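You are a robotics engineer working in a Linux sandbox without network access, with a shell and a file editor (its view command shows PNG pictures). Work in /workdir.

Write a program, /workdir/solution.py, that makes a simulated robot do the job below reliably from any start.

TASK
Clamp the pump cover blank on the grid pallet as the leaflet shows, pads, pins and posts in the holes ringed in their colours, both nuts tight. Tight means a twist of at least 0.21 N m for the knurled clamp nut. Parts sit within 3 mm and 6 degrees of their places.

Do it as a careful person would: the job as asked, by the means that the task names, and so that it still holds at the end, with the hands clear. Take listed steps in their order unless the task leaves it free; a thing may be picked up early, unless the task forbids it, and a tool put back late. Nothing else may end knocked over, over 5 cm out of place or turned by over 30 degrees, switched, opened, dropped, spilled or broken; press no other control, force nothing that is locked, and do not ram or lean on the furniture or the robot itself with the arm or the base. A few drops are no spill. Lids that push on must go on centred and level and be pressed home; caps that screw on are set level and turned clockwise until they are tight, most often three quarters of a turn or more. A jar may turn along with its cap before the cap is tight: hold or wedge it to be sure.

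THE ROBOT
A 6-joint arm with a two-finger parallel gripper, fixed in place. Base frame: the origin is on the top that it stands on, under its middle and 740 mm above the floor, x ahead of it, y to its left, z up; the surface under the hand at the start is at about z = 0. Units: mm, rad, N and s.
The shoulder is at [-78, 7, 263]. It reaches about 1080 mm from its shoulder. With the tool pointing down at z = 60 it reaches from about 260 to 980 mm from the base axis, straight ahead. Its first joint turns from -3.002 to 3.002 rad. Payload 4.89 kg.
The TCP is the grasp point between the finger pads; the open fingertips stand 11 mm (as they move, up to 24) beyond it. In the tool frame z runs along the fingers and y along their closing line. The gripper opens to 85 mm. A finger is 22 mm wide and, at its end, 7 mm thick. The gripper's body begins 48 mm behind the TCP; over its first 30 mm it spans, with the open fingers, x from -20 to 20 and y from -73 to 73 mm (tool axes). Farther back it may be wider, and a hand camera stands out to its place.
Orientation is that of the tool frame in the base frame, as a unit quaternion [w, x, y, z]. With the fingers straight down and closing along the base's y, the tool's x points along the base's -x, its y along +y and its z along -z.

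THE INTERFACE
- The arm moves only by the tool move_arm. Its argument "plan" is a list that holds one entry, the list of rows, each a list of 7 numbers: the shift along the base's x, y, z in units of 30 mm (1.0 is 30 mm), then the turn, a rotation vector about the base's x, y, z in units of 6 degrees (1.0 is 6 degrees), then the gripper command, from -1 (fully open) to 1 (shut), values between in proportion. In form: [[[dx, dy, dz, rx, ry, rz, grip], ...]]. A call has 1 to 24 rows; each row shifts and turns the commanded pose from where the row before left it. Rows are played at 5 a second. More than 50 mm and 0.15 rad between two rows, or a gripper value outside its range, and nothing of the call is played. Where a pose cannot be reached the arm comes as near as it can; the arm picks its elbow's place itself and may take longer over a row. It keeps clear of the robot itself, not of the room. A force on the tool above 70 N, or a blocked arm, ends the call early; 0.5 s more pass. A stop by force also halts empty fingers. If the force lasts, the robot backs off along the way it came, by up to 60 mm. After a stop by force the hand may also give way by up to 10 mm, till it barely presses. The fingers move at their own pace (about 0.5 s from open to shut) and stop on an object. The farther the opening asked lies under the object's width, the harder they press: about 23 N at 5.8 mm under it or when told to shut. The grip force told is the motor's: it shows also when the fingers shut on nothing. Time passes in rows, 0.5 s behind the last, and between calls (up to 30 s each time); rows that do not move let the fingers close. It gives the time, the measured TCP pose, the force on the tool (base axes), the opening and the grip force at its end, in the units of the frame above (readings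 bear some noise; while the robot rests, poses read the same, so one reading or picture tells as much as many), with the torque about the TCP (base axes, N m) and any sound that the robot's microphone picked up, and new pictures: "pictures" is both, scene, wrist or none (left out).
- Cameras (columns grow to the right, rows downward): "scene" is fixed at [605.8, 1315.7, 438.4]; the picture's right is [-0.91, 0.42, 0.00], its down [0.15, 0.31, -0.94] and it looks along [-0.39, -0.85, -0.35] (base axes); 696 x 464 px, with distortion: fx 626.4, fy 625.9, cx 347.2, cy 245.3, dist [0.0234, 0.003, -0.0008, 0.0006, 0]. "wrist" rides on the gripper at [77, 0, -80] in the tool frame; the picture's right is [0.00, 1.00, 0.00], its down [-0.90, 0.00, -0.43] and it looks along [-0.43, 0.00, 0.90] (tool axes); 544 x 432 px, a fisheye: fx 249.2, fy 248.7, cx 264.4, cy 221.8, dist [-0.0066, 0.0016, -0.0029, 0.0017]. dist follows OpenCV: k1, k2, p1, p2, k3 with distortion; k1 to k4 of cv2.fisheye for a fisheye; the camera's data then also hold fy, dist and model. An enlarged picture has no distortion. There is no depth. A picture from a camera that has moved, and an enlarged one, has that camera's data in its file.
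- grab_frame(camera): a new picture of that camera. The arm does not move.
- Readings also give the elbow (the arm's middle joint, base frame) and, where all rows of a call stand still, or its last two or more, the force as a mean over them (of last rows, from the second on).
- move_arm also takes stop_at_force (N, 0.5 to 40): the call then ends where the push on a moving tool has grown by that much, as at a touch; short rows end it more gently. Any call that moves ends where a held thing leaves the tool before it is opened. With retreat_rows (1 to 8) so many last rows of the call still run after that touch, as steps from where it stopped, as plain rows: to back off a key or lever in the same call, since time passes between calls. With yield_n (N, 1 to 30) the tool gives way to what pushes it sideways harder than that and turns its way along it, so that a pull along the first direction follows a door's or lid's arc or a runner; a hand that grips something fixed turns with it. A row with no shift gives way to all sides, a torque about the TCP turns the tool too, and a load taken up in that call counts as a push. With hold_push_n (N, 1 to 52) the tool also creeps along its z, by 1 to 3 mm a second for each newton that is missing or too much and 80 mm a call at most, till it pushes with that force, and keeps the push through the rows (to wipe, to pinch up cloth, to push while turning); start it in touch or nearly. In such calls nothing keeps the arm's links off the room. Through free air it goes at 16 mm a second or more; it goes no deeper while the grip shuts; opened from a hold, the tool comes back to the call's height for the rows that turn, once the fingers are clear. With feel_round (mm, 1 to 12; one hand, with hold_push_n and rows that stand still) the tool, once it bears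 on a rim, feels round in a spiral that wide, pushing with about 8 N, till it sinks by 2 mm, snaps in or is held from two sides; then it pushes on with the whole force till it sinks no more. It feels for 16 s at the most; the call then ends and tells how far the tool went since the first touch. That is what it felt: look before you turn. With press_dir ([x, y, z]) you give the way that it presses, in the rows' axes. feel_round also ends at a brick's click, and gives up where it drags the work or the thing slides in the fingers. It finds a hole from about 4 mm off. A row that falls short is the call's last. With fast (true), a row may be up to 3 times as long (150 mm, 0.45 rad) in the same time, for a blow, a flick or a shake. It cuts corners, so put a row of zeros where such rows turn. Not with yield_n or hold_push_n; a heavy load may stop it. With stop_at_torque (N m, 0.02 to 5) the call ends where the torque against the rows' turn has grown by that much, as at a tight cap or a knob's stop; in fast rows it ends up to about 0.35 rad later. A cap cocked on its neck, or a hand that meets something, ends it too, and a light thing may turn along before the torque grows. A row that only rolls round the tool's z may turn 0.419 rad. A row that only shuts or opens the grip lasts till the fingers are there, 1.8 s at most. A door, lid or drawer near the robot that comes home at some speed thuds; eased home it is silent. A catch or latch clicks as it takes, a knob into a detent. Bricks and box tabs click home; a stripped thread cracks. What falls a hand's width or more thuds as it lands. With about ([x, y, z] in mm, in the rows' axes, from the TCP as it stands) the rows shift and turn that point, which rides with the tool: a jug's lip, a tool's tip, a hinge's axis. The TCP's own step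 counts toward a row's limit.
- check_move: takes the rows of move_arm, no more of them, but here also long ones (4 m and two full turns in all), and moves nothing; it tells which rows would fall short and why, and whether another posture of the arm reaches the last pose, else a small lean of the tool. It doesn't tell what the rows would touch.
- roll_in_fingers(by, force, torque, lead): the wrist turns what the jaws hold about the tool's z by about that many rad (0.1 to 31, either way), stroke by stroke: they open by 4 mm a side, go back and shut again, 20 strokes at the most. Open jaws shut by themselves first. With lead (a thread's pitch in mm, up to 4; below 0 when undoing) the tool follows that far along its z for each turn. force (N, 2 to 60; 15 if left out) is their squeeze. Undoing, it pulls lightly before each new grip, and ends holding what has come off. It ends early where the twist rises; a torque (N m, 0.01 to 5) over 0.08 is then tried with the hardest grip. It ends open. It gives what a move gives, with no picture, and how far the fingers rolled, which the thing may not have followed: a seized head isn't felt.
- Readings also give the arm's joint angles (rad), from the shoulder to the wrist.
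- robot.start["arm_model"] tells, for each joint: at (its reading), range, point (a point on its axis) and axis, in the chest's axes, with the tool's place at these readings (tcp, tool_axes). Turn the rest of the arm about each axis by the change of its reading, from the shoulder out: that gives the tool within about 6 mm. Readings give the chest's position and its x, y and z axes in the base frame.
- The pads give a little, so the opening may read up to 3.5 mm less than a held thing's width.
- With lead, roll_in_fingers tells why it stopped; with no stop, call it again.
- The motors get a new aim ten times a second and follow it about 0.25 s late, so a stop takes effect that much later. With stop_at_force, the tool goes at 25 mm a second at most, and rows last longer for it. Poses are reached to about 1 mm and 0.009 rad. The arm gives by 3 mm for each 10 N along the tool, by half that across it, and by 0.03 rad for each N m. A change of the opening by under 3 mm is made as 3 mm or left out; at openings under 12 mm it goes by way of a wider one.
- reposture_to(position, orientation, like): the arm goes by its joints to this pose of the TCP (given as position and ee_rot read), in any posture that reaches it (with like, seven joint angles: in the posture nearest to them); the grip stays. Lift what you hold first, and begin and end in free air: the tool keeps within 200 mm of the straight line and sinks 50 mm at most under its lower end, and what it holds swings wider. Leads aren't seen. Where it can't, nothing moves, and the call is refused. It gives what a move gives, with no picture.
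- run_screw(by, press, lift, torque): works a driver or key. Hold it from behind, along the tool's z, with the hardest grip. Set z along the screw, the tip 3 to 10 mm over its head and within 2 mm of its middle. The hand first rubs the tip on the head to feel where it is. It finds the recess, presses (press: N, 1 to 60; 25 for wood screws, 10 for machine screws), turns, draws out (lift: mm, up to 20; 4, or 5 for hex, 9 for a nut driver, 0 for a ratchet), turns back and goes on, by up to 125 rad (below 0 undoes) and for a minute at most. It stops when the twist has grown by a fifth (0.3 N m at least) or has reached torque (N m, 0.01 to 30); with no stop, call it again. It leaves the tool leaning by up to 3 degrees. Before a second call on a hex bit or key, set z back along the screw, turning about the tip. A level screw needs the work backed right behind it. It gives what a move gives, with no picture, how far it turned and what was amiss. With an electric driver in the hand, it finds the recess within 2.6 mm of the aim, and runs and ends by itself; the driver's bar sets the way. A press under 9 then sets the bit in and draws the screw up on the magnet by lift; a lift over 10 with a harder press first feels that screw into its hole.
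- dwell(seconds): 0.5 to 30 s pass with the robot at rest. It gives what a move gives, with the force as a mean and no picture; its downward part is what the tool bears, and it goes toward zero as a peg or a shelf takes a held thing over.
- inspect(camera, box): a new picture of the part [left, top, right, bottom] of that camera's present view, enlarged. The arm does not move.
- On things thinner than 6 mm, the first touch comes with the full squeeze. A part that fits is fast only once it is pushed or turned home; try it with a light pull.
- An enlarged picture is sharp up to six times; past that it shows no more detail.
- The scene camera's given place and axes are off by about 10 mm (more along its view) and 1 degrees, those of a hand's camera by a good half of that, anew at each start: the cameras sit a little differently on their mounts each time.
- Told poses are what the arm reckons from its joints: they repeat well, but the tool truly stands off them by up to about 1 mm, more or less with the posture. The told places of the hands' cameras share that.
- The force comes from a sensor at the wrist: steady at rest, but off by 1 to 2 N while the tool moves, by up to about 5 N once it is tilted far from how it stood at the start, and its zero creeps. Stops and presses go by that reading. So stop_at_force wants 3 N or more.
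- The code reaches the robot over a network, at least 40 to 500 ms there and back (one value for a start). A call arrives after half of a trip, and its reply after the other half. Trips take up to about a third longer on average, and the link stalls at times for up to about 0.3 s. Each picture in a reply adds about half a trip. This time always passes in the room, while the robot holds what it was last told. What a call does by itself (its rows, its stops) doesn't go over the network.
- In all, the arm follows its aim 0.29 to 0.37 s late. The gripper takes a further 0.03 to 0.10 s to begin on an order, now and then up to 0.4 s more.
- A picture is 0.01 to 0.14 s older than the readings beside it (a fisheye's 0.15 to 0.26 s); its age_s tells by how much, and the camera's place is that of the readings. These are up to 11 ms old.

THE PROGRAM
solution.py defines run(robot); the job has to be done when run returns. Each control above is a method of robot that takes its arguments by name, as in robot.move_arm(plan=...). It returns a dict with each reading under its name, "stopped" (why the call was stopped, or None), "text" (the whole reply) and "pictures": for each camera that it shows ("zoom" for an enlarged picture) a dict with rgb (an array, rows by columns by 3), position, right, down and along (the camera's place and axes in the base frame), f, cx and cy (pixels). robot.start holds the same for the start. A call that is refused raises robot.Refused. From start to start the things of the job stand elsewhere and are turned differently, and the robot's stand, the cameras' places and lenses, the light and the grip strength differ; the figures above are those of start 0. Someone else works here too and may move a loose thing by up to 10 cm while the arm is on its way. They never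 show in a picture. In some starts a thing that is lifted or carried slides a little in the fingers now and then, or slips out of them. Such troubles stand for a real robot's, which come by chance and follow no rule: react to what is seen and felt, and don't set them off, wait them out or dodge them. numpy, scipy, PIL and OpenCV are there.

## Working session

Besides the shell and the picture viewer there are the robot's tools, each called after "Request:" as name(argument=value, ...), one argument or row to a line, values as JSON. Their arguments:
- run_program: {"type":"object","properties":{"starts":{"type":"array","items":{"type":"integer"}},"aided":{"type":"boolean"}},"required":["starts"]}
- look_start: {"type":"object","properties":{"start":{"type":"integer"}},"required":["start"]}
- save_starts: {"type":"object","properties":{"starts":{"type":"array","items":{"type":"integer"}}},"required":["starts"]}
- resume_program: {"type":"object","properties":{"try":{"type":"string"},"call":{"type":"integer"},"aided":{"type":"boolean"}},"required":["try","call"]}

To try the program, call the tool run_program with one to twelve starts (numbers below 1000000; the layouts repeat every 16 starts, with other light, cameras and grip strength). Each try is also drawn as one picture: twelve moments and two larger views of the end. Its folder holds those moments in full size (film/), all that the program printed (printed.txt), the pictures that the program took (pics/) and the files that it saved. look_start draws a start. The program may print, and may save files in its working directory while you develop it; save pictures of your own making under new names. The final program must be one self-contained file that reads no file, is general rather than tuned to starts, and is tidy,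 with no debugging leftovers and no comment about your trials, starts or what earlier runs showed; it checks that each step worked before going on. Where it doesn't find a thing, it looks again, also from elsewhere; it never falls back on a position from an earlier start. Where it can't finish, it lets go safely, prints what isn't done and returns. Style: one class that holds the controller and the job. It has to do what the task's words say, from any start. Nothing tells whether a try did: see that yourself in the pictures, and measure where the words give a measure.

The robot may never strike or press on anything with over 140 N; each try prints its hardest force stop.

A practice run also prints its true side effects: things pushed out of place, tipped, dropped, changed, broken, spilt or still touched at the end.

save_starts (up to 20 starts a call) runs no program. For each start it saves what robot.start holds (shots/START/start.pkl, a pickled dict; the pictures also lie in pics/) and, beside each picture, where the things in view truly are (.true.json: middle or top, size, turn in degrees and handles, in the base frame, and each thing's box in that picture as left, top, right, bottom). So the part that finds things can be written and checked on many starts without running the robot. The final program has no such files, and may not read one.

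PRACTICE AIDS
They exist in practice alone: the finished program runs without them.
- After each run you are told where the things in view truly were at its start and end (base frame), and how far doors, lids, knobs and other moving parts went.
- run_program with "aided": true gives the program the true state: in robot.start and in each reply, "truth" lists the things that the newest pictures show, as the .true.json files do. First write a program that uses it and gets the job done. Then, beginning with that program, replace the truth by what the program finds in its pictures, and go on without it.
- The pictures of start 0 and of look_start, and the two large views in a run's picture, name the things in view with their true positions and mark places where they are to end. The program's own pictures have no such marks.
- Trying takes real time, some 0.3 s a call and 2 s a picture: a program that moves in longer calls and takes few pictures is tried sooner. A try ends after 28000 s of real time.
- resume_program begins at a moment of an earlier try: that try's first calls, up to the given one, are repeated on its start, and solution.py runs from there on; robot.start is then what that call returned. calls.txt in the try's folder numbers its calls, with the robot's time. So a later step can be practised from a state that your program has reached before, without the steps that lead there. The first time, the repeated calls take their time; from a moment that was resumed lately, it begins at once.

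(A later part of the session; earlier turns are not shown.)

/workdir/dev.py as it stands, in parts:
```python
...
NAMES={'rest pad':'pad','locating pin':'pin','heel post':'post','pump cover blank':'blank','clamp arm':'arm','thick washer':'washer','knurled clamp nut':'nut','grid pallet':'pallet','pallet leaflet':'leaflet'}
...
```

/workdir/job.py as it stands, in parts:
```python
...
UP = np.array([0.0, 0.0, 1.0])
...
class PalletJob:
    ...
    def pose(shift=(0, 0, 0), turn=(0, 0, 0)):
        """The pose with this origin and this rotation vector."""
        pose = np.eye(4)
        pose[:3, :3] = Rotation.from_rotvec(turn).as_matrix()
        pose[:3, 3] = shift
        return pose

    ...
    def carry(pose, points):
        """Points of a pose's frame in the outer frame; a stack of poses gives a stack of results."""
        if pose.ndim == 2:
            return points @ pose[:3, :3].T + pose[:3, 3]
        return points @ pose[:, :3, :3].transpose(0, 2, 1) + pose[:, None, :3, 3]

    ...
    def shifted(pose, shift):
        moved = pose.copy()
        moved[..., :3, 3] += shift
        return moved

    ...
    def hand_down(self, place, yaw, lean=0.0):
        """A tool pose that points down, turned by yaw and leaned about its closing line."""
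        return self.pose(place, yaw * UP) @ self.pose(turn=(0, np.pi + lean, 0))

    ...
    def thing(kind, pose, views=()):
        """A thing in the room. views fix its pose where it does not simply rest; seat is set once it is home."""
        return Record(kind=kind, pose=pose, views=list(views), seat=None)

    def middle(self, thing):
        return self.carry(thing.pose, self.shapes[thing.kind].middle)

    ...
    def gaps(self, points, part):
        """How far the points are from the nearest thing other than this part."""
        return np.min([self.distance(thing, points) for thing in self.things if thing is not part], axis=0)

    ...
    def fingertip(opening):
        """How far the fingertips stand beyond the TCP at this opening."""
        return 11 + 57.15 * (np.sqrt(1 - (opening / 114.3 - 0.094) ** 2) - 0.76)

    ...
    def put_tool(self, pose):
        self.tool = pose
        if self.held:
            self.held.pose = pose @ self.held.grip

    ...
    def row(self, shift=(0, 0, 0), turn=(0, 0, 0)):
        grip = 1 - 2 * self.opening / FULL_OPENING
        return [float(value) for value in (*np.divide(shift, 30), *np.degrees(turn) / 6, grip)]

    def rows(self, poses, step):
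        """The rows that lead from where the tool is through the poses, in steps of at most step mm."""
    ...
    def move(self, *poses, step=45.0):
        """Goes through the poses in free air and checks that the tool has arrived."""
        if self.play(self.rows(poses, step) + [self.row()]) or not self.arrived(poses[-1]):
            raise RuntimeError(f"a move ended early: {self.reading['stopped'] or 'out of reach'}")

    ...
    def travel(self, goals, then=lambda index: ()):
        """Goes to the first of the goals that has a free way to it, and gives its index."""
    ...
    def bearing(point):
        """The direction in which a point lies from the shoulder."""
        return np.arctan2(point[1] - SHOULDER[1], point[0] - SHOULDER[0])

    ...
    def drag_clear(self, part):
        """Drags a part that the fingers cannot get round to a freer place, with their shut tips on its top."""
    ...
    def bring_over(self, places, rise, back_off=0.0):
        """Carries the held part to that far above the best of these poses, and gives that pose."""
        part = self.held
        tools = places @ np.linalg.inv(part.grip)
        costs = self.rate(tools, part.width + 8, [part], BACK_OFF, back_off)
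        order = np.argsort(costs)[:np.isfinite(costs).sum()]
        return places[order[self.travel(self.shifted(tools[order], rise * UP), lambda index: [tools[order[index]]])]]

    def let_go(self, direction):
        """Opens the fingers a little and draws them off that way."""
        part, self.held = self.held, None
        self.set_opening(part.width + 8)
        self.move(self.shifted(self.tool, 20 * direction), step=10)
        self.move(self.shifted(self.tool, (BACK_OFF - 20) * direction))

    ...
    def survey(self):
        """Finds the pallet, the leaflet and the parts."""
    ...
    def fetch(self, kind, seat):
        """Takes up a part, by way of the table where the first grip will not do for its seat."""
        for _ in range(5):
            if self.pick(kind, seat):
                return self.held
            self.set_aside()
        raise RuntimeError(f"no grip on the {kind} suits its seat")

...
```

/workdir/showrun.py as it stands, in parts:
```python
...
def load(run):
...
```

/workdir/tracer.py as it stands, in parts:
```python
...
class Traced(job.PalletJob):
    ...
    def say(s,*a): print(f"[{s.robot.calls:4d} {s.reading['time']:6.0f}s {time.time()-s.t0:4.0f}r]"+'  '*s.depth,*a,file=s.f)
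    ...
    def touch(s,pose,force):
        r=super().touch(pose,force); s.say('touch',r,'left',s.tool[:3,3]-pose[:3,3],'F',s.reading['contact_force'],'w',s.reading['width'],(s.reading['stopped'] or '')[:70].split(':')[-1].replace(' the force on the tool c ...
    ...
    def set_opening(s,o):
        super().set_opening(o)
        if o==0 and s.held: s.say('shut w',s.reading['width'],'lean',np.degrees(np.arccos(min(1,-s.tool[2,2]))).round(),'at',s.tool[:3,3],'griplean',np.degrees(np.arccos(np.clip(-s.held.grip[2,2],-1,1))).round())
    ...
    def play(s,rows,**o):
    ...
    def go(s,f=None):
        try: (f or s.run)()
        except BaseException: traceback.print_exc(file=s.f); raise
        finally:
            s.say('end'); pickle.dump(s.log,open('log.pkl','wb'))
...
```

```bash
cd /workdir && grep -n -B12 -A6 'did not get' runs/025_start27/trace.txt | cut -c1-220 | head -90
```

```text
110-[ 256    573s  584r] mount pin 
111-[ 262    598s  598r]   again pin pic58 tilt 90 err [-2.   -1.04  0.14] tilt 90
112-[ 264    604s  602r]   touch False left [0. 0. 0.] F [1.7, -0.8, 0.8] w 28.0 
113-[ 265    606s  603r]   shut w 15.6 lean 44.0 at [ 549.09 -301.64   28.5 ] griplean 46.0
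114-[ 269    614s  610r]   grip [0. 0. 0.] [0. 0. 0.] err [ 1.03  1.6  -1.8 ] tilt 1
115-[ 269    614s  611r]   fit pallet pic59 m=0.83 moved [-0.17  0.2   0.  ] [0.   0.   0.03] err [-0.06  0.01  0.62] tilt 0
116-[ 271    619s  615r]   touch True left [-0.42 -0.17  3.63] F [0.0, 3.0, 1.7] w 15.6 
117-[ 275    625s  621r]   fit pin pic60 m=0.73 moved [ 0.12 -0.16 -0.06] [ 0.    0.01 -0.  ] err [ 0.09 -0.15  0.06] tilt 0
118-[ 275    625s  621r] mount pin 
119-[ 280    636s  628r]   again pin pic61 tilt 90 err [-1.29 -1.35  0.07] tilt 90
120-[ 282    642s  632r]   touch False left [0. 0. 0.] F [1.3, -0.1, 0.8] w 28.0 
121-[ 283    645s  633r]   shut w 0.0 lean 39.0 at [ 577.86 -255.24   36.26] griplean 54.0
122:[ 283    645s  633r]   !! pick RuntimeError('the fingers did not get the pin')
123-[ 283    645s  633r] recover pin 
124-[ 284    648s  635r]   find_again 
125-[ 284    648s  635r]     search    
126-[ 287    652s  647r]       examine pin 
127-[ 296    670s  679r]         add pin [ 553.73 -240.03    7.94] tilt 90 m0.00 pic65 err [-0.27 -1.03 -0.06] tilt 90
128-[ 296    670s  679r]     search    
129-[ 296    670s  679r]     search    
130-[ 296    670s  679r] mount pin 
131-[ 301    688s  687r]   again pin pic66 tilt 90 err [-0.46 -0.64 -0.04] tilt 90
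132-[ 303    694s  690r]   touch False left [0. 0. 0.] F [-0.3, 2.0, 0.3] w 20.8 
133-[ 304    696s  691r]   shut w 9.2 lean 38.0 at [ 534.71 -254.87   32.95] griplean 126.0
134:[ 304    696s  691r]   !! pick RuntimeError('the fingers did not get the pin')
135-[ 304    696s  691r] recover pin 
136-[ 305    699s  692r]   examine_seat pin  
137-[ 308    703s  696r]     fit pallet pic67 m=0.87 moved [ 0.16 -0.32 -0.01] [-0.    0.   -0.01] err [ 0.1  -0.31  0.62] tilt 0
138-[ 308    703s  696r]     examine pin  
139-[ 317    715s  711r]       add pin [ 555.05 -239.81    7.93] tilt 90 m0.00 pic70 err [ 0.05 -0.81 -0.07] tilt 90
140-[ 317    715s  711r]   find_again 
141-[ 317    715s  711r]     search    
142-[ 317    715s  711r]     search    
143-[ 317    715s  711r]     search    
144-[ 317    715s  711r] mount pin 
145-[ 322    731s  724r]   again pin pic71 tilt 90 err [-0.16 -0.52 -0.04] tilt 90
146-[ 324    738s  727r]   touch False left [0. 0. 0.] F [-0.5, 1.8, 0.4] w 21.2 
147-[ 325    740s  728r]   shut w 9.2 lean 38.0 at [ 535.51 -255.07   32.64] griplean 126.0
148:[ 325    740s  728r]   !! pick RuntimeError('the fingers did not get the pin')
149-[ 325    740s  728r] recover pin 
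150-[ 326    742s  730r]   examine_seat pin  
151-[ 329    746s  732r]     fit pallet pic72 m=0.87 moved [ 0.1  -0.09 -0.01] [-0.    0.   -0.02] err [ 0.2  -0.4   0.61] tilt 0
152-[ 329    746s  732r]     examine pin  
153-[ 338    758s  768r]   find_again 
154-[ 338    758s  768r]     search    
--
156-[ 350    788s  819r]       examine pin 
157-[ 362    823s  854r]       examine pin 
158-[ 374    855s  900r]     examine pin 
159-[ 383    872s  921r]     examine pin 
160-[ 392    894s  942r]     examine pin 
161-[ 401    914s  966r]       add pin [ 557.91 -241.48   12.16] tilt 82 m0.60 pic96 err [ 0.91 -2.48  4.16] tilt 90
162-[ 401    914s  966r]     search    
163-[ 401    914s  966r]     search    
164-[ 401    914s  966r] mount pin 
165-[ 406    930s  977r]   again pin pic97 tilt 84 err [ 3.77 -2.07  4.75] tilt 90
166-[ 408    938s  982r]   touch False left [0. 0. 0.] F [0.7, 1.1, 0.6] w 28.0 
167-[ 409    941s  983r]   shut w 0.0 lean 41.0 at [ 576.3  -249.73   35.9 ] griplean 54.0
168:[ 409    941s  983r]   !! pick RuntimeError('the fingers did not get the pin')
169-[ 409    941s  983r] recover pin 
170-[ 410    943s  984r]   examine_seat pin  
171-[ 413    948s  990r]     fit pallet pic98 m=0.87 moved [-0.12  0.12 -0.  ] [-0.  0. -0.] err [ 0.08 -0.28  0.61] tilt 0
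172-[ 413    948s  990r]     examine pin  
173-[ 422    960s 1017r]   find_again 
174-[ 422    960s 1017r]     search    
--
206-[ 736   1728s 1858r]     examine pin 
207-[ 745   1754s 1885r]     examine pin 
208-[ 754   1783s 1914r]     examine pin 
209-[ 763   1811s 1944r]     examine pin 
210-[ 772   1835s 1968r]     examine pin 
211-[ 781   1864s 1994r]     search    
212-[ 784   1880s 2006r]       examine pin 
213-[ 793   1899s 2031r]         add pin [ 556.99 -239.5     7.94] tilt 90 m0.00 pic223 err [-0.01 -0.5  -0.06] tilt 90
214-[ 793   1899s 2031r] mount pin 
215-[ 799   1929s 2051r]   again pin pic224 tilt 90 err [-0.02 -0.23 -0.04] tilt 90
216-[ 801   1935s 2054r]   touch False left [0. 0. 0.] F [-0.4, 1.5, -0.2] w 20.8 
217-[ 802   1938s 2055r]   shut w 9.6 lean 38.0 at [ 537.42 -254.17   32.35] griplean 126.0
218:[ 802   1938s 2055r]   !! pick RuntimeError('the fingers did not get the pin')
219-[ 802   1938s 2055r] recover pin 
220-[ 803   1940s 2058r]   examine_seat pin  
221-[ 806   1944s 2061r]     fit pallet pic225 m=0.87 moved [ 0.07  0.06 -0.01] [-0.  0. -0.] err [ 0.15 -0.22  0.6 ] tilt 0
222-[ 806   1944s 2061r]     examine pin  
223-[ 815   1957s 2078r]       add pin [ 558.22 -239.63    7.92] tilt 90 m0.00 pic228 err [-0.78 -0.63 -0.08] tilt 90
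224-[ 815   1957s 2078r]   find_again 
225-[ 815   1957s 2078r]     search    
226-[ 815   1957s 2078r]     search    
227-[ 815   1957s 2078r]     search    
228-[ 815   1957s 2078r] mount pin 
229-[ 820   1974s 2089r]   again pin pic229 tilt 90 err [-0.65 -0.24 -0.05] tilt 90
```

```bash
cd /workdir && grep -n -A8 'drag_clear' runs/025_start19/trace.txt | cut -c1-220 | head -70
```

```text
214:[ 443   1012s  987r]   drag_clear washer
215-[ 449   1038s 1004r]     touch True left [-0.08  0.32 11.41] F [1.3, -0.4, 1.4] w 0.0 e
216-[ 451   1045s 1011r]   !! pick RuntimeError('the washer had to be dragged clear')
217-[ 451   1045s 1011r] recover washer 
218-[ 451   1045s 1011r]   examine_seat washer  
219-[ 454   1049s 1014r]     fit pallet pic87 m=0.87 moved [ 0.31 -0.07 -0.  ] [-0.  0. -0.] err [ 0.9  -0.92  0.31] tilt 0
220-[ 454   1049s 1014r]     examine washer  
221-[ 463   1062s 1032r]       add washer [ 564.43 -252.77   22.47] tilt 0 m0.76 pic90 err [ 1.43 -0.77 -0.53] tilt 0
222-[ 463   1062s 1032r]   find_again 
--
227:[ 463   1062s 1032r]   drag_clear washer
228-[ 468   1081s 1046r]     touch True left [ 0.23  0.01 11.65] F [0.2, -0.7, 0.9] w 0.0 e
229-[ 470   1088s 1055r]   !! pick RuntimeError('the washer had to be dragged clear')
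230-[ 470   1088s 1055r] recover washer 
231-[ 470   1088s 1055r]   examine_seat washer  
232-[ 473   1092s 1059r]     fit pallet pic91 m=0.86 moved [-0.1   0.02 -0.  ] [0.   0.   0.01] err [ 0.8  -0.89  0.31] tilt 0
233-[ 473   1092s 1059r]     examine washer  
234-[ 482   1104s 1090r]       add washer [ 566.79 -253.83   22.7 ] tilt 0 m0.71 pic94 err [ 0.79 -0.83 -0.3 ] tilt 0
235-[ 482   1104s 1090r]   find_again 
--
240:[ 482   1104s 1090r]   drag_clear washer
241-[ 487   1123s 1101r]     touch True left [-0.43 -0.43 11.52] F [0.1, -0.8, 1.5] w 0.0 e
242-[ 489   1130s 1111r]   !! pick RuntimeError('the washer had to be dragged clear')
243-[ 489   1130s 1111r] recover washer 
244-[ 489   1130s 1111r]   examine_seat washer  
245-[ 492   1134s 1114r]     fit pallet pic95 m=0.86 moved [-0.15  0.14  0.  ] [ 0.   -0.   -0.01] err [ 0.65 -0.75  0.31] tilt 0
246-[ 492   1134s 1114r]     examine washer  
247-[ 501   1147s 1140r]       add washer [ 567.88 -255.55   22.83] tilt 0 m0.67 pic98 err [ 0.88 -0.55 -0.17] tilt 0
248-[ 501   1147s 1140r]   find_again 
--
253:[ 501   1147s 1141r]   drag_clear washer
254-[ 506   1166s 1152r]     touch True left [-0.42 -0.31 11.49] F [0.0, -0.2, 1.5] w 0.0 e
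255-[ 508   1173s 1164r]   !! pick RuntimeError('the washer had to be dragged clear')
256-[ 508   1173s 1164r] recover washer 
257-[ 508   1173s 1164r]   find_again 
258-[ 508   1173s 1164r]     search    
259-[ 517   1192s 1193r]     examine washer 
260-[ 526   1209s 1211r]       add washer [ 568.95 -257.66   23.24] tilt 8 m0.73 pic104 err [ 0.95 -0.66  0.24] tilt 0
261-[ 526   1209s 1211r]     search    
--
279:[ 552   1264s 1274r]   drag_clear washer
280:[ 553   1278s 1279r]     !! drag_clear RuntimeError('no free way leads there')
281-[ 553   1278s 1279r] recover washer 
282-[ 553   1278s 1279r]   examine_seat washer  
283-[ 556   1282s 1282r]     fit pallet pic110 m=0.90 moved [ 0.14  0.02 -0.  ] [-0.    0.   -0.01] err [ 0.77 -0.86  0.31] tilt 0
284-[ 556   1282s 1282r]     examine washer  
285-[ 565   1295s 1302r]   find_again 
286-[ 565   1295s 1302r]     search    
287-[ 574   1322s 1324r]     examine washer 
288-[ 583   1337s 1340r]       add washer [ 562.69 -241.76   22.25] tilt 0 m0.77 pic119 err [ 0.69 -0.76 -0.75] tilt 0
--
292:[ 583   1337s 1340r]   drag_clear washer
293:[ 584   1346s 1346r]     !! drag_clear RuntimeError('no free way leads there')
294-[ 584   1346s 1346r] recover washer 
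295-[ 584   1346s 1346r]   examine_seat washer  
296-[ 587   1350s 1350r]     fit pallet pic120 m=0.89 moved [-0.15 -0.11 -0.  ] [-0.    0.    0.01] err [ 0.62 -0.97  0.31] tilt 0
297-[ 587   1350s 1350r]     examine washer  
298-[ 596   1362s 1372r]       add washer [ 562.43 -240.45   28.19] tilt 44 m0.77 pic123 err [0.43 0.55 5.19] tilt 0
299-[ 596   1362s 1372r]   find_again 
300-[ 596   1362s 1372r]     search    
301-[ 596   1362s 1372r]     search    
--
304:[ 596   1362s 1373r]   drag_clear washer
305:[ 597   1371s 1376r]     !! drag_clear RuntimeError('no free way leads there')
306-[ 597   1371s 1376r] recover washer 
307-[ 597   1371s 1376r]   examine_seat washer  
308-[ 600   1375s 1379r]     fit pallet pic124 m=0.89 moved [ 0.07 -0.14 -0.  ] [-0.    0.   -0.01] err [ 0.68 -1.11  0.3 ] tilt 0
309-[ 600   1375s 1379r]     examine washer  
310-[ 609   1387s 1402r]       add washer [ 582.6  -242.88   38.22] tilt 70 m0.67 pic127 err [20.6  -1.88 15.22] tilt 0
311-[ 609   1387s 1402r]   find_again 
```

```bash
cd /workdir && cat showrun.py t_v.py t_as.py; sed -n 90,112p runs/025_start27/trace.txt | cut -c1-200
```

```text
import sys; from dev import *
from showlog import draw, sheet
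def told(p): return job.PalletJob.squared(np.array([p[k] for k in ('right','down','along','position')]).T)
def load(run):
    import glob
    d=glob.glob(f'/workdir/runs/{run}')[0]; log=pickle.load(open(d+'/log.pkl','rb')); j=job.PalletJob(Stub(0))
    j.mounts=[np.linalg.inv(e.get('measured',e['tool']))@told(e['pic']) for e in log]*3
    def at(i):
        j.held=None; j.measured=log[i].get('measured',log[i]['tool'])
        e=log[i]; j.tool=e['tool']; j.reading=dict(width=e['opening']); j.camera_fix=e['fix']; j.joint_errors=e.get('dq',np.zeros(6)); v=j.make_view(e['pic']); v.truth=e['truth']
        j.things=[j.thing(k,p) for k,p,_,_ in e['things']]; j.held=None
        for t,x in zip(j.things,e['things']):
            if t.kind=='pallet': j.pallet=t
            if x[3]: j.held=t
        for t,x in zip(j.things,e['things']):
            if x[2]: t.seat=np.linalg.inv(j.pallet.pose)@t.pose
        return v
    return j,at,log
if __name__=='__main__':
    j,at,log=load(sys.argv[1]); ims=[]
    for i in eval(sys.argv[2]):
        v=at(i); im=draw(j,v,[t for t in j.things if t.kind not in('stand','leaflet') and (len(sys.argv)<4 or t.kind in sys.argv[3])]); cv2.putText(im,str(i),(5,25),0,0.8,(0,255,255),2); ims.append(im)
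    sheet(ims,cols=min(3,len(ims)),size=500)
"""view logged pics from several runs: t_v.py run:idx,idx[:kinds] ..."""
from showrun import *
ims=[]
for a in sys.argv[1:]:
    r,idx,*k=a.split(':'); j,at,log=load(r)
    for i in eval('['+idx+']'):
        v=at(i); im=draw(j,v,[t for t in j.things if k and t.kind in k[0]]); cv2.putText(im,f'{r[-2:]}:{i}',(5,25),0,0.8,(0,255,255),2); ims.append(im)
sheet(ims,cols=min(4,len(ims)),size=400)
from showrun import *
np.set_printoptions(precision=1,suppress=True,linewidth=200)
def test(run,i,kind,step):
    j,at,log=load(run); at(i); seat=j.seats()[step][1]
    loose=[t for t in j.things if t.kind==kind and t.seat is None]
    t0=time.time(); plans=j.plan_picks(loose,seat,12); print(run,len(plans),f'{time.time()-t0:.0f}s')
    for p in plans[:6]: print('  w',p.width,'op',round(p.opening),'lean',round(np.degrees(np.arccos(min(1,-p.tool[2,2])))),'camdown',p.tool[2,0]<-1e-6,'cost %.1f'%p.cost,p.direct)
    p=plans[0]; j.put_tool(p.part.pose@p.tool); j.held=part=p.part; part.grip=np.linalg.inv(p.hold); part.width=p.width; j.reading=dict(width=part.width)
    j.put_tool(j.shifted(j.tool,12*UP))
    orig=j.rate
    def rate(*a):
        c=orig(*a); print('  rate',np.isfinite(c).sum(),'of',len(c)); return c
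    j.rate=rate
    for n in 'low_route','route':
        def w(n=n,f=getattr(j,n)):
            def g(*a):
                r=f(*a); print('  ',n,r and len(r),end=''); return r
            return g
        setattr(j,n,w())
    j.move=lambda *a,**k:1/0
    try: j.set_aside()
    except Exception as e: print('  ',repr(e))
test('024_start22',48,'pin',4); test('024_start19',89,'arm',8); test('024_start23',79,'arm',9)
[ 223    502s  494r]     fit pallet pic49 m=0.89 moved [-0.06 -0.02 -0.01] [-0.    0.   -0.01] err [ 0.11 -0.19  0.62] tilt 0
[ 223    502s  494r]     examine pin  
[ 232    514s  517r]       add pin [ 562.24 -252.74    7.94] tilt 90 m0.00 pic52 err [ 0.24 -0.74 -0.06] tilt 90
[ 232    514s  517r]   find_again 
[ 232    514s  517r]     search    
[ 232    514s  517r]     search    
[ 232    514s  517r]     search    
[ 232    514s  517r] mount pin 
[ 237    533s  529r]   again pin pic53 tilt 0 err [ 0.86 -0.41 -0.21] tilt 0
[ 239    540s  533r]   touch False left [0. 0. 0.] F [-0.1, -0.4, 0.8] w 28.0 
[ 240    542s  535r]   shut w 16.0 lean 0.0 at [ 781.81 -333.5    41.14] griplean 0.0
[ 243    550s  540r]   TEXT [ 500.61 -263.22   65.34] 0.0 ['stopped in row 24: the held thing left the tool; the commanded pose is now the measured one']
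[ 243    550s  540r]   !! RuntimeError('a move ended early: stopped in row 24: the held thing left the tool; the commanded pose is now the measured one')
[ 243    550s  540r] recover pin 
[ 244    552s  541r]   find_again 
[ 244    552s  541r]     search    
[ 247    556s  551r]       examine pin 
[ 256    573s  584r]         add pin [ 534.93 -304.23    7.92] tilt 90 m0.00 pic57 err [-0.07 -0.23 -0.08] tilt 90
[ 256    573s  584r]     search    
[ 256    573s  584r]     search    
[ 256    573s  584r] mount pin 
[ 262    598s  598r]   again pin pic58 tilt 90 err [-2.   -1.04  0.14] tilt 90
[ 264    604s  602r]   touch False left [0. 0. 0.] F [1.7, -0.8, 0.8] w 28.0 
```

```bash
cd /workdir && ls runs/025_start19 | head -20; sed -n 444,453p runs/025_start19/calls.txt | cut -c1-300; sed -n 195,214p runs/025_start19/trace.txt | cut -c1-200; grep -c drag_clear runs/025_*/trace.txt; python t_v.py 025_start19:86,88,92,96:washer,arm
```

```text
calls.txt
film
film.png
log.pkl
pics
printed.txt
solution.py
trace.txt
444 1026.0 s move_arm
445 1026.4 s check_move
446 1032.2 s move_arm
447 1034.2 s move_arm
448 1036.3 s move_arm
449 1038.2 s move_arm
450 1042.7 s move_arm
451 1045.1 s move_arm
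452 1045.5 s check_move
453 1049.2 s move_arm
[ 412    948s  916r]   touch True left [-0.33  0.14 38.93] F [1.1, 1.0, 0.6] w 79.9 e
[ 413    960s  939r]   feel [  0.2    6.52 -33.13] stopped in row 5: it sank and bears again, or is held from two sides; the commanded pose is now the measured one
[ 417    966s  944r]   fit arm pic81 m=0.65 moved [ 0.    0.14 -0.35] [ 0.02 -0.08 -0.16] err [ 0.68 -0.32 -0.29] tilt 180
[ 417    966s  944r] mount washer 
[ 422    976s  951r]   again washer pic82 tilt 0 err [ 0.62 -0.56 -0.1 ] tilt 0
[ 424    983s  953r]   touch False left [0. 0. 0.] F [0.1, -0.7, 0.9] w 34.0 
[ 425    985s  954r]   shut w 21.8 lean 0.0 at [ 522.71 -359.61   26.3 ] griplean 0.0
[ 430    994s  960r]   DROP washer [-69.  -1. 107.] [([-65.0, 21.0, 23.0], 0), ([68.0, -101.0, 5.0], 0)]
[ 430    994s  960r]   !! RuntimeError('a move ended early: out of reach')
[ 430    994s  960r] recover washer 
[ 431    996s  961r]   examine_seat washer  
[ 434   1000s  964r]     fit pallet pic83 m=0.85 moved [-0.12  0.18  0.  ] [ 0.   -0.    0.03] err [ 0.58 -0.85  0.31] tilt 0
[ 434   1000s  964r]     examine washer  
[ 443   1012s  987r]       add washer [ 565.06 -249.04   22.84] tilt 0 m0.75 pic86 err [ 1.06 -0.04 -0.16] tilt 0
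[ 443   1012s  987r]   find_again 
[ 443   1012s  987r]     search    
[ 443   1012s  987r]     search    
[ 443   1012s  987r]     search    
[ 443   1012s  987r] mount washer 
[ 443   1012s  987r]   drag_clear washer
runs/025_start17/trace.txt:2
runs/025_start18/trace.txt:0
runs/025_start19/trace.txt:11
runs/025_start22/trace.txt:0
runs/025_start23/trace.txt:2
runs/025_start27/trace.txt:2
runs/025_start28/trace.txt:0
runs/025_start29/trace.txt:3
```

View /workdir/t.png

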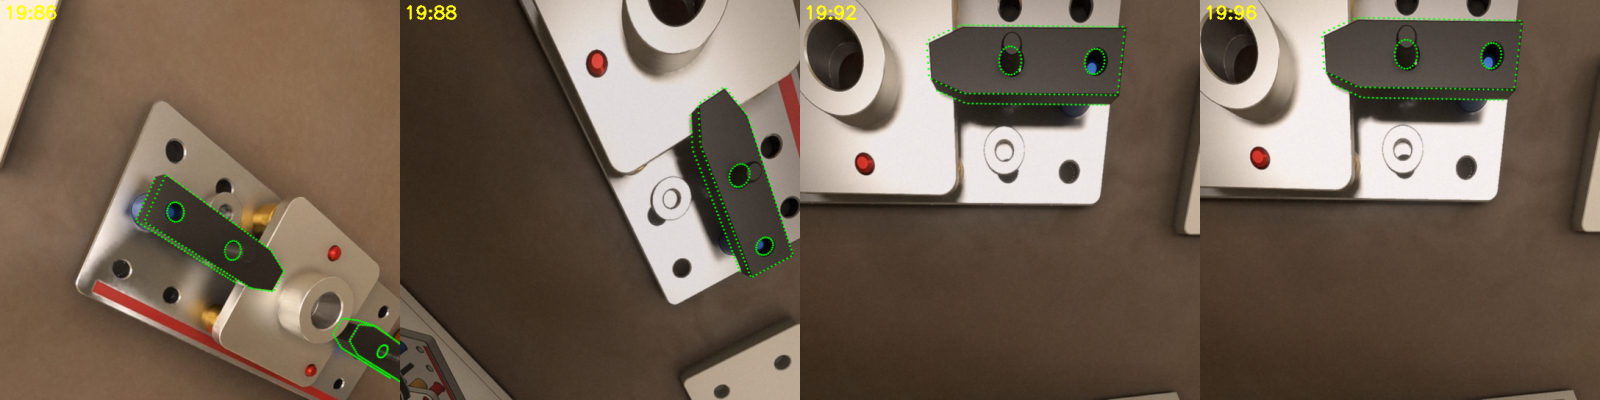

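```bash
cd /workdir && cat dev.py | head -60; python - <<'E'
import pickle,numpy as np
L=pickle.load(open('layouts.pkl','rb'))
x=L[0] if isinstance(L,(list,dict)) else None
for t in x: print(t)
E
```

```text
"""dev helpers: offline robot stub, truth, recording"""
import pickle,numpy as np,cv2,json,os,time
from types import SimpleNamespace as Record
import job
from job import UP
NAMES={'rest pad':'pad','locating pin':'pin','heel post':'post','pump cover blank':'blank','clamp arm':'arm','thick washer':'washer','knurled clamp nut':'nut','grid pallet':'pallet','pallet leaflet':'leaflet'}
LAY=pickle.load(open('/workdir/layouts.pkl','rb'))
P=job.PalletJob.pose
def thing(t):
    k=NAMES.get(t['name'],'holder'); a=np.radians(t['yaw']); c=np.array(t['centre'],float)
    if k=='leaflet': T=P([c[0],c[1],0],a*UP)@P(turn=np.pi/2*UP)@P(turn=(np.pi/2,0,0))
    elif k=='pallet': T=P([c[0],c[1],0],a*UP)@P((0,3,0))
    elif k=='arm': T=P([c[0],c[1],0],(a+np.pi)*UP)
    else: T=P([c[0],c[1],0],a*UP)
    return Record(kind=k,pose=T,views=[],seat=None,truth=t)
def truth(layout):
    out=[]
    for t in LAY[layout].values():
        x=thing(t)
        if not any(o.kind==x.kind and np.linalg.norm(o.pose[:3,3]-x.pose[:3,3])<15 for o in out): out.append(x)
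    if not any(o.kind=='holder' for o in out):
        out.append(Record(kind='holder',pose=[o for o in out if o.kind=='pallet'][0].pose@P((-260,25,0)),views=[],seat=None,truth={}))
    return out
class Stub:
    def __init__(s,n=0): s.start=pickle.load(open(f'/workdir/shots/{n}/start.pkl','rb'))
    def check_move(s,plan): return {'text':'every row is in reach'}
def startno():
    return int(os.path.basename(os.getcwd()).split('start')[1].split('_')[0])
class Spy:
    """wraps the robot and records pictures with truth"""
    def __init__(s,robot):
        s.r=robot; s.start=robot.start; s.Refused=robot.Refused; s.truth=robot.start.get('truth'); s.calls=0
    def __getattr__(s,name):
        f=getattr(s.r,name)
        def call(**k):
            out=f(**k); s.calls+=1
            if out.get('truth') is not None: s.truth=out['truth']
            return out
        return call
('rest pad', 41, 56)
('rest pad', 11, 51)
('rest pad', -1, 51)
('locating pin', 44, 32)
('locating pin', 33, 41)
('heel post', 11, 61)
('heel post', 36, 49)
('pump cover blank', 35, 84)
('clamp arm', 26, 103)
('thick washer', 13, 80)
('clamp arm', -9, 92)
('thick washer', 18, 93)
('knurled clamp nut', 6, 92)
('knurled clamp nut', 6, 72)
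('pallet leaflet', -19, 59)
('grid pallet', 22, 56)
('pin holder', 150.0, 190.0)
```

```bash
cd /workdir && cat > solution.py <<'E'
import sys
sys.path.insert(0,'/workdir')
import tracer, numpy as np
from dev import *
def run(robot):
    t=tracer.Traced(robot)
    def true(kind,near):
        t.robot.grab_frame(camera='wrist')
        T=[x for x in t.robot.truth if NAMES.get(x['name'])==kind]
        x=min(T,key=lambda x:np.linalg.norm(np.array(x['centre'])-near)); return np.array(x['centre']),x['tilt']
    def test():
        t.survey()
        for kind in 'washer','arm','nut':
            part=max((p for p in t.things if p.kind==kind),key=lambda p:t.gaps(t.middle(p)[None],p)[0]-0.3*max(0,380-np.linalg.norm(t.middle(p)[:2]-(60,0))))
            c=t.middle(part); b=t.bearing(c); sign=1
            for push,lean,ang in (4,0,0),(10,0,0),(20,0,0),(4,0.4,0),(10,0.4,0),(10,0.4,0),(10,0.4,1.57),(10,0.4,1.57):
                top=np.r_[c[:2],t.shapes[kind].face]
                tool=t.hand_down(top,b,lean)@t.pose((11*np.sign(lean),0,-t.fingertip(0)))
                t.set_opening(0)
                t.travel([t.shifted(tool,50*UP)])
                c0,_=true(kind,c)
                t.move(t.shifted(tool,8*UP),step=15)
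                t.touch(t.shifted(tool,-12*UP),5)
                pull=sign*20*np.array([np.cos(b+ang),np.sin(b+ang),0]); sign=-sign
                a=t.tool
                t.play([t.row()]*5+[t.row(pull/14)]*14,hold_push_n=push,press_dir=[0,0,-1])
                went=(t.tool-a)[:3,3]; F=t.reading['contact_force']; st=t.reading['stopped']
                t.move(t.shifted(t.tool,50*UP),step=15)
                c,tilt=true(kind,c)
                t.say('DRAG',kind,push,lean,ang,'pull',pull,'went',went,'part',c-c0,tilt,'F',F,st)
    t.go(test)
E
```

```text
(no output)
```

Request:
run_program(
  starts=[0],
  aided=true,
)

```text
start 0: the program crashed; ended at 235 s after 145 calls; force stops 0; side effects: none; picture: runs/026_start0/film.png
truly, at the start (base frame, mm): rest pad middle [331.0, 452.0, 16.0], turned 111.0 degrees; rest pad middle [87.0, 407.0, 16.0], turned 93.0 degrees; rest pad middle [-9.0, 408.0, 16.0], turned -173.0 degrees; locating pin middle [356.0, 253.0, 24.0], turned -84.0 degrees; locating pin middle [265.0, 330.0, 24.0], turned 139.0 degrees; heel post middle [85.0, 491.0, 26.0], turned 0.0 degrees; heel post middle [287.0, 395.0, 26.0], turned 129.0 degrees; pump cover blank middle [278.0, 673.0, 17.0], turned 93.0 degrees; clamp arm middle [206.0, 821.0, 8.0], turned 170.0 degrees; thick washer middle [105.0, 641.0, 5.0], turned 89.0 degrees; clamp arm middle [-69.0, 734.0, 8.0], turned 157.0 degrees; thick washer middle [148.0, 741.0, 5.0], turned 32.0 degrees; knurled clamp nut middle [48.0, 732.0, 7.0], turned -123.0 degrees; knurled clamp nut middle [50.0, 572.0, 7.0], turned 159.0 degrees; pallet leaflet middle [-155.0, 469.0, 133.0], turned 94.0 degrees; grid pallet middle [178.0, 450.0, 42.0], turned 90.0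 degrees
truly, at the end (base frame, mm): rest pad middle [331.0, 452.0, 16.0], turned 111.0 degrees; rest pad middle [87.0, 407.0, 16.0], turned 93.0 degrees; rest pad middle [-9.0, 408.0, 16.0], turned -173.0 degrees; locating pin middle [356.0, 253.0, 24.0], turned -84.0 degrees; locating pin middle [265.0, 330.0, 24.0], turned 139.0 degrees; heel post middle [85.0, 491.0, 26.0], turned 0.0 degrees; heel post middle [287.0, 395.0, 26.0], turned 129.0 degrees; pump cover blank middle [278.0, 673.0, 17.0], turned 93.0 degrees; clamp arm middle [206.0, 821.0, 8.0], turned 170.0 degrees; thick washer middle [105.0, 641.0, 5.0], turned 89.0 degrees; clamp arm middle [-69.0, 734.0, 8.0], turned 157.0 degrees; thick washer middle [152.0, 762.0, 5.0], turned 32.0 degrees; knurled clamp nut middle [48.0, 732.0, 7.0], turned -123.0 degrees; knurled clamp nut middle [50.0, 572.0, 7.0], turned 159.0 degrees; grid pallet middle [178.0, 450.0, 42.0], turned 90.0 degrees; pallet leaflet middle [-155.0, 469.0, 133.0], turned 94.0 degrees
Cannot look at [ 15. 210.]: no free way leads there.
Traceback (most recent call last):
  File "solution.py", line 31, in run
    t.go(test)
    ~~~~^^^^^^
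  File "/workdir/tracer.py", line 67, in go
    try: (f or s.run)()
         ~~~~~~~~~~~~^^
  File "solution.py", line 28, in test
    t.move(t.shifted(t.tool,50*UP),step=15)
    ~~~~~~^^^^^^^^^^^^^^^^^^^^^^^^^^^^^^^^^
  File "/workdir/job.py", line 425, in move
    raise RuntimeError(f"a move ended early: {self.reading['stopped'] or 'out of reach'}")
RuntimeError: a move ended early: out of reach
```

```bash
cd /workdir && grep -E 'DRAG|touch|TEXT' runs/026_start0/trace.txt | cut -c1-250; tail -12 runs/026_start0/calls.txt
```

```text
[ 125    199s  176r] touch True left [-0.08  0.39 11.24] F [0.0, 0.3, 1.1] w 0.0 e
[ 128    205s  182r] DRAG washer 4 0 0 pull [ 2.35 19.86  0.  ] went [ 3.09 18.99  0.11] part [ 3. 19.  0.] 0 F [-1.6, -2.0, 5.2] None
[ 134    214s  187r] touch True left [-0.16 -0.02 11.54] F [-0.2, -0.4, 0.7] w 0.0 e
[ 137    220s  192r] DRAG washer 10 0 0 pull [ -2.35 -19.86  -0.  ] went [ -2.29 -16.49  -0.31] part [ -2. -18.   0.] 0 F [0.2, 3.7, 10.2] None
[ 143    229s  197r] touch True left [-0.15  0.39 11.34] F [-0.1, -1.1, 1.1] w 0.0 e
134 213.9 s move_arm
135 218.5 s move_arm
136 220.3 s move_arm
137 220.6 s grab_frame
138 222.5 s move_arm
139 222.8 s check_move
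140 225.0 s move_arm
141 225.2 s grab_frame
142 227.0 s move_arm
143 228.8 s move_arm
144 233.5 s move_arm
145 235.3 s move_arm
```

```bash
cd /workdir && cat > t_drag.py <<'E'
from showrun import *
np.set_printoptions(precision=1,suppress=True,linewidth=200)
def test(run,i,kind,near):
    j,at,log=load(run); v=at(i); inv=np.linalg.inv(j.pallet.pose)
    T=[x for x in v.truth if NAMES.get(x['name'])==kind]
    part=min((t for t in j.things if t.kind==kind and t.seat is None),key=lambda t:np.linalg.norm(j.middle(t)-near))
    print(run,i,kind,'at',j.carry(inv,j.middle(part)),'axis',inv[:3,:3]@part.pose[:3,2],'x',inv[:3,:3]@part.pose[:3,0],'truth',[j.carry(inv,np.array(x['centre'])) for x in T])
    def play(rows,**o):
        if 'hold_push_n' in o: print('   pull',inv[:3,:3]@np.array(rows)[:,:3].sum(0)*30,'tip',j.carry(inv@j.tool,j.fingertip(0)*UP),'z',inv[:3,:3]@j.tool[:3,2],'y',inv[:3,:3]@j.tool[:3,1])
    j.play=play
    j.move=lambda *p,**k:j.put_tool(p[-1])
    j.touch=lambda g,f:j.put_tool(j.shifted(g,12*UP))
    try: j.drag_clear(part)
    except Exception as e: print('  ',repr(e))
if __name__=='__main__':
    for a in sys.argv[1:]:
        r,i,k,*n=a.split(':'); test(r,int(i),k,np.array(eval(n[0])))
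E
for s in 17 23 27 29; do echo == $s; grep -B6 -A11 'drag_clear' runs/025_start$s/trace.txt | grep -E 'add|drag_clear|touch|DROP' | cut -c1-170; done
```

```text
== 17
[ 305    651s  622r]   touch True left [ 0.72 -0.    5.88] F [0.2, 0.1, 1.1] w 17.9 e
[ 309    656s  628r]   drag_clear post
[ 314    668s  640r]     touch True left [ 0.15  0.13 11.14] F [-0.1, 0.2, 1.3] w 0.0 e
[ 328    695s  680r]         add post [ 615.53 -133.77    8.89] tilt 90 m0.00 pic66 err [-0.47  0.23 -0.11] tilt 90
[ 636   1397s 1441r]       add nut [ 380.81 -135.95   25.72] tilt 0 m0.85 pic116 err [-0.19 -0.95  0.72] tilt 0
[ 636   1397s 1441r]   drag_clear nut
[ 641   1418s 1456r]     touch True left [ 0.03  0.19 10.87] F [-0.1, 0.9, 0.8] w 0.0 e
[ 655   1442s 1494r]         add nut [ 380.35 -107.04   15.05] tilt 59 m0.84 pic120 err [-0.65 -1.04  1.05] tilt 56
== 23
[ 422    913s 1011r]   touch True left [0.76 0.39 5.79] F [-0.5, 0.6, -0.7] w 79.9 
[ 426    918s 1016r]   drag_clear arm
[ 432    933s 1025r]     touch False left [0. 0. 0.] F [-0.4, 1.5, 1.1] w 0.0 
[ 461    999s 1129r]       add arm [ 544.98 -458.43   44.91] tilt 88 m0.70 pic99 err [  17.98 -233.43  -13.09] tilt 0
[ 461    999s 1131r]   drag_clear arm
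[ 466   1021s 1146r]     touch False left [0. 0. 0.] F [0.2, 0.7, -0.8] w 0.0 
== 27
[1225   2977s 3020r]       add pin [ 561.39 -236.56    7.92] tilt 90 m0.00 pic359 err [-0.61 -0.56 -0.08] tilt 90
[1225   2977s 3021r]   drag_clear pin
[1230   2996s 3033r]     touch True left [-0.36  0.46 11.47] F [-0.7, -0.5, 0.4] w 0.0 e
[1244   3023s 3064r]         add pin [ 557.9  -238.25    7.92] tilt 90 m0.00 pic363 err [-0.1  -0.25 -0.08] tilt 90
[1244   3023s 3064r]   drag_clear pin
[1249   3042s 3075r]     touch True left [-0.66 -0.06 11.47] F [-0.6, -0.6, 1.3] w 0.0 e
[1263   3069s 3101r]         add pin [ 552.57 -244.9     7.93] tilt 90 m0.00 pic367 err [-0.43 -0.9  -0.07] tilt 90
== 29
[ 571   1345s 1281r]       add washer [ 455.78 -252.84   23.09] tilt 6 m0.71 pic113 err [0.78 1.16 0.09] tilt 180
[ 571   1345s 1282r]   drag_clear washer
[ 576   1368s 1295r]     touch True left [-0.09 -0.58 10.09] F [-0.7, -0.4, 2.1] w 0.0 e
[ 590   1392s 1325r]       add washer [ 455.2  -252.     22.81] tilt 0 m0.69 pic117 err [ 0.2   1.   -0.19] tilt 180
[ 590   1392s 1326r]   drag_clear washer
[ 595   1413s 1340r]     touch True left [-0.24  0.45 11.32] F [-1.7, -0.2, 1.3] w 0.0 e
[ 609   1438s 1379r]       add washer [ 456.69 -256.73   22.35] tilt 0 m0.70 pic121 err [-0.31  1.27 -0.65] tilt 180
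[ 609   1438s 1380r]   drag_clear washer
[ 614   1458s 1396r]     touch True left [ 0.7  -0.69 11.9 ] F [-0.4, -0.9, 1.0] w 0.0 e
[ 619   1469s 1415r]       add washer [ 472.08 -314.82    4.85] tilt 0 m0.00 pic122 err [ 0.08  1.18 -0.15] tilt 180
[ 626   1488s 1427r]   touch False left [0. 0. 0.] F [-1.0, -0.5, 0.2] w 34.0 
```

```bash
cd /workdir && python t_drag.py 025_start19:87:washer:564,-252,22 025_start19:91:washer:564,-252,22 025_start19:95:washer:564,-252,22 025_start19:99:washer:564,-252,22 025_start29:114:washer:455,-252,22 025_start29:118:washer:455,-252,22 025_start29:122:washer:455,-252,22 025_start27:360:pin:561,-236,8 025_start27:364:pin:561,-236,8 2>&1 | cut -c1-250; sed -n '/^\[ 41[0-9]/,/^\[ 50[0-9]/p' runs/025_start23/trace.txt | cut -c1-170 | grep -v -E 'search|find_again' | head -50
```

```text
025_start19 87 washer at [ 66.9 -99.5   4.8] axis [ 0. -0.  1.] x [-1. -0.  0.] truth [array([-64.6,  24.7,  22.9]), array([  68.3, -100.4,    4.9])]
   pull [-35.1 -35.6   0. ] tip [ 66.9 -99.5   9.6] z [-0.  0. -1.] y [-0.5 -0.9  0. ]
025_start19 91 washer at [ 67.2 -99.6   4.8] axis [ 0. -0.  1.] x [-1. -0.  0.] truth [array([-67.3,  25.6,  22.9]), array([  68.6, -100.4,    4.9])]
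   pull [-35.1 -35.6   0. ] tip [ 67.2 -99.6   9.6] z [-0.  0. -1.] y [-1.  -0.3  0. ]
025_start19 95 washer at [ 67.1 -99.6   4.8] axis [ 0. -0.  1.] x [-1. -0.  0.] truth [array([-68.4,  27.6,  22.9]), array([  68.5, -100.4,    4.9])]
   pull [-35.1 -35.6   0. ] tip [ 67.1 -99.6   9.6] z [-0.  0. -1.] y [-1.  -0.3  0. ]
025_start19 99 washer at [ 66.9 -99.4   4.8] axis [ 0. -0.  1.] x [-1. -0.  0.] truth [array([-69.6,  29.8,  22.9]), array([  68.3, -100.3,    4.9])]
   pull [-35.1 -35.6   0. ] tip [ 66.9 -99.4   9.6] z [-0.  0. -1.] y [-1. -0.  0.]
025_start29 114 washer at [179.4 202.4   4.8] axis [-0. -0.  1.] x [-1.  0. -0.] truth [array([-54.9,  29.4,  23. ]), array([180.3, 203.1,   5. ])]
   pull [ 46.2 -19.2  -0. ] tip [179.4 202.4   9.7] z [-0.  0. -1.] y [-0.9  0.5  0. ]
025_start29 118 washer at [179.7 202.2   4.8] axis [-0. -0.  1.] x [-1.  0. -0.] truth [array([-56.7,  34.3,  23. ]), array([180.6, 202.9,   5. ])]
   pull [ 46.2 -19.2  -0. ] tip [179.7 202.2   9.7] z [-0.  0. -1.] y [0. 1. 0.]
025_start29 122 washer at [179.5 202.2   4.8] axis [-0. -0.  1.] x [-1.  0. -0.] truth [array([-71.8,  92.2,   5. ]), array([180.4, 202.9,   5. ])]
   pull [ 46.2 -19.2  -0. ] tip [179.5 202.2   9.7] z [-0.  0. -1.] y [-0.9  0.5  0. ]
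Traceback (most recent call last):
  File "/workdir/t_drag.py", line 17, in <module>
    r,i,k,*n=a.split(':'); test(r,int(i),k,np.array(eval(n[0])))
                           ~~~~^^^^^^^^^^^^^^^^^^^^^^^^^^^^^^^^^
  File "/workdir/t_drag.py", line 6, in test
    part=min((t for t in j.things if t.kind==kind and t.seat is None),key=lambda t:np.linalg.norm(j.middle(t)-near))
ValueError: min() iterable argument is empty
[ 413    894s  995r]   again arm pic88 tilt 0 err [-0.48 -0.02 -0.09] tilt 0
[ 415    900s  998r]   touch False left [0. 0. 0.] F [-0.3, 0.6, -0.5] w 85.3 
[ 416    902s 1000r]   shut w 79.9 lean 0.0 at [ 526.5  -299.38   15.84] griplean 0.0
[ 420    907s 1005r]   grip [0. 0. 0.] [0. 0. 0.] err [-0.12 -0.27  0.02] tilt 0
[ 420    907s 1005r]   fit pallet pic89 m=0.61 moved [ 0.24 -0.1  -0.  ] [ 0.   -0.   -0.01] err [ 0.06 -0.54  0.3 ] tilt 0
[ 422    913s 1011r]   touch True left [0.76 0.39 5.79] F [-0.5, 0.6, -0.7] w 79.9 
[ 426    918s 1014r]   fit arm pic90 m=0.70 moved [ 0.23  0.28 -0.31] [-0.03  0.01  0.05] err [-0.71 -0.25 -0.26] tilt 0
[ 426    918s 1014r] mount arm 
[ 426    918s 1016r]   drag_clear arm
[ 432    933s 1025r]     touch False left [0. 0. 0.] F [-0.4, 1.5, 1.1] w 0.0 
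[ 434    940s 1029r]   !! pick RuntimeError('the arm had to be dragged clear')
[ 434    940s 1029r] recover arm 
[ 443    961s 1068r]     examine arm 
[ 452    977s 1093r]     examine arm 
[ 461    999s 1129r]       add arm [ 544.98 -458.43   44.91] tilt 88 m0.70 pic99 err [  17.98 -233.43  -13.09] tilt 0
[ 461    999s 1129r] mount arm 
[ 461    999s 1131r]   drag_clear arm
[ 466   1021s 1146r]     touch False left [0. 0. 0.] F [0.2, 0.7, -0.8] w 0.0 
[ 468   1027s 1149r]   !! pick RuntimeError('the arm had to be dragged clear')
[ 468   1027s 1149r] recover arm 
[ 477   1046s 1173r]     examine arm 
[ 486   1060s 1208r]     examine arm 
[ 495   1086s 1249r]     examine arm 
[ 504   1112s 1289r]     examine arm 
```

```bash
cd /workdir && python - <<'E'
import re
s=open('t_drag.py').read()
s=s.replace("""    part=min((t for t in j.things if t.kind==kind and t.seat is None),key=lambda t:np.linalg.norm(j.middle(t)-near))
""","""    part=j.thing(kind,j.pose(near-j.shapes[kind].middle)); j.things.append(part)
""")
open('t_drag.py','w').write(s)
E
python t_drag.py 025_start19:86:washer:565.06,-249.04,22.84 025_start19:90:washer:564.43,-252.77,22.47 025_start19:94:washer:566.79,-253.83,22.7  025_start29:113:washer:455.78,-252.84,23.09 025_start29:117:washer:455.2,-252,22.8 025_start29:121:washer:456.69,-256.73,22.35  2>&1 | cut -c1-250
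```

```text
025_start19 86 washer at [-66.7  21.7  22.8] axis [ 0. -0.  1.] x [-1. -0.  0.] truth [array([-65.6,  21.7,  22.9]), array([  68.3, -100.4,    4.9])]
   pull [-0.3 50.   0. ] tip [-63.8  22.2  33.8] z [ 0.5 -0.3 -0.8] y [-0.5 -0.9  0. ]
025_start19 90 washer at [-65.7  25.4  22.4] axis [ 0. -0.  1.] x [-1. -0.  0.] truth [array([-64.3,  24.6,  22.9]), array([  68.6, -100.4,    4.9])]
   pull [-0.3 50.   0. ] tip [-65.8  30.4  27.3] z [-0.  0. -1.] y [-1. -0.  0.]
025_start19 94 washer at [-68.2  26.5  22.6] axis [ 0. -0.  1.] x [-1. -0.  0.] truth [array([-67.4,  25.7,  22.9]), array([  68.5, -100.4,    4.9])]
   pull [-0.3 50.   0. ] tip [-68.2  31.5  27.5] z [-0.  0. -1.] y [-1. -0.  0.]
025_start29 113 washer at [-55.7  29.2  23. ] axis [ 0. -0.  1.] x [-1.  0.  0.] truth [array([-54.9,  30.4,  23. ]), array([180.3, 203.1,   5. ])]
   pull [-19.1  46.2   0. ] tip [-60.7  34.2  27.9] z [-0.  0. -1.] y [-1.  0.  0.]
025_start29 117 washer at [-54.9  28.3  22.8] axis [ 0. -0.  1.] x [-1.  0.  0.] truth [array([-54.7,  29.3,  23. ]), array([180.6, 202.9,   5. ])]
   pull [-19.1  46.2   0. ] tip [-70.   30.6  30.9] z [-0.3 -0.1 -1. ] y [-0.3  1.   0. ]
025_start29 121 washer at [-56.5  32.9  22.3] axis [ 0. -0.  1.] x [-1.  0.  0.] truth [array([-56.9,  34.2,  23. ]), array([180.4, 202.9,   5. ])]
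   pull [-19.1  46.2   0. ] tip [-61.5  33.   27.2] z [-0.  0. -1.] y [-1.  0.  0.]
```

```bash
cd /workdir && cat > solution.py <<'E'
import sys
sys.path.insert(0,'/workdir')
import tracer, numpy as np
from dev import *
def run(robot):
    t=tracer.Traced(robot)
    def true(kind,near):
        t.robot.grab_frame(camera='wrist')
        T=[x for x in t.robot.truth if NAMES.get(x['name'])==kind]
        x=min(T,key=lambda x:np.linalg.norm(np.array(x['centre'])-near)); return np.array(x['centre']),x['tilt']
    def test():
        t.survey()
        kind='washer'; seat=t.pose((-25,-20,18))
        part=t.fetch(kind,seat)
        place=t.bring_over(np.array([t.pallet.pose@seat@t.pose(turn=a*np.pi/6*UP) for a in range(12)]),20)
        t.touch(t.shifted(place@np.linalg.inv(part.grip),-5*UP),5); t.let_go(UP)
        c=t.middle(part); b=t.bearing(c); inv=np.linalg.inv(t.pallet.pose)
        for push,lean,n,aside in [(4,0,14,0),(4,0,14,5),(2,0,14,0),(1,0,14,0),(8,0,14,0),(4,0.5,14,0),(2,0.5,14,0),(4,0,7,0)]*2:
            loc=t.carry(inv,c); goal=np.array([t.rng.uniform(-25,25),-25*np.sign(loc[1]),loc[2]]); pull=t.pallet.pose[:3,:3]@(goal-loc); pull*=30/np.linalg.norm(pull)
            top=np.r_[c[:2],18+t.shapes[kind].face]+aside*pull/30
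            tool=t.hand_down(top,b,lean)@t.pose((11*np.sign(lean),0,-t.fingertip(0)))
            t.set_opening(0)
            t.move(t.shifted(tool,50*UP))
            c0,_=true(kind,c)
            t.move(t.shifted(tool,8*UP),step=15)
            t.touch(t.shifted(tool,-12*UP),5)
            a=t.tool
            t.play([t.row()]*5+[t.row(pull/n)]*n,hold_push_n=push,press_dir=[0,0,-1])
            went=(t.tool-a)[:3,3]; F=t.reading['contact_force']; st=t.reading['stopped']
            t.play(t.rows([t.shifted(t.tool,50*UP)],15)+[t.row()])
            c,tilt=true(kind,c)
            t.say('DRAG',kind,push,lean,n,aside,'from',loc.round(),'pull',pull.round(),'went',went.round(1),'part',c-c0,tilt,'F',F,st)
    t.rng=np.random.default_rng(0)
    t.go(test)
E
```

```text
(no output)
```

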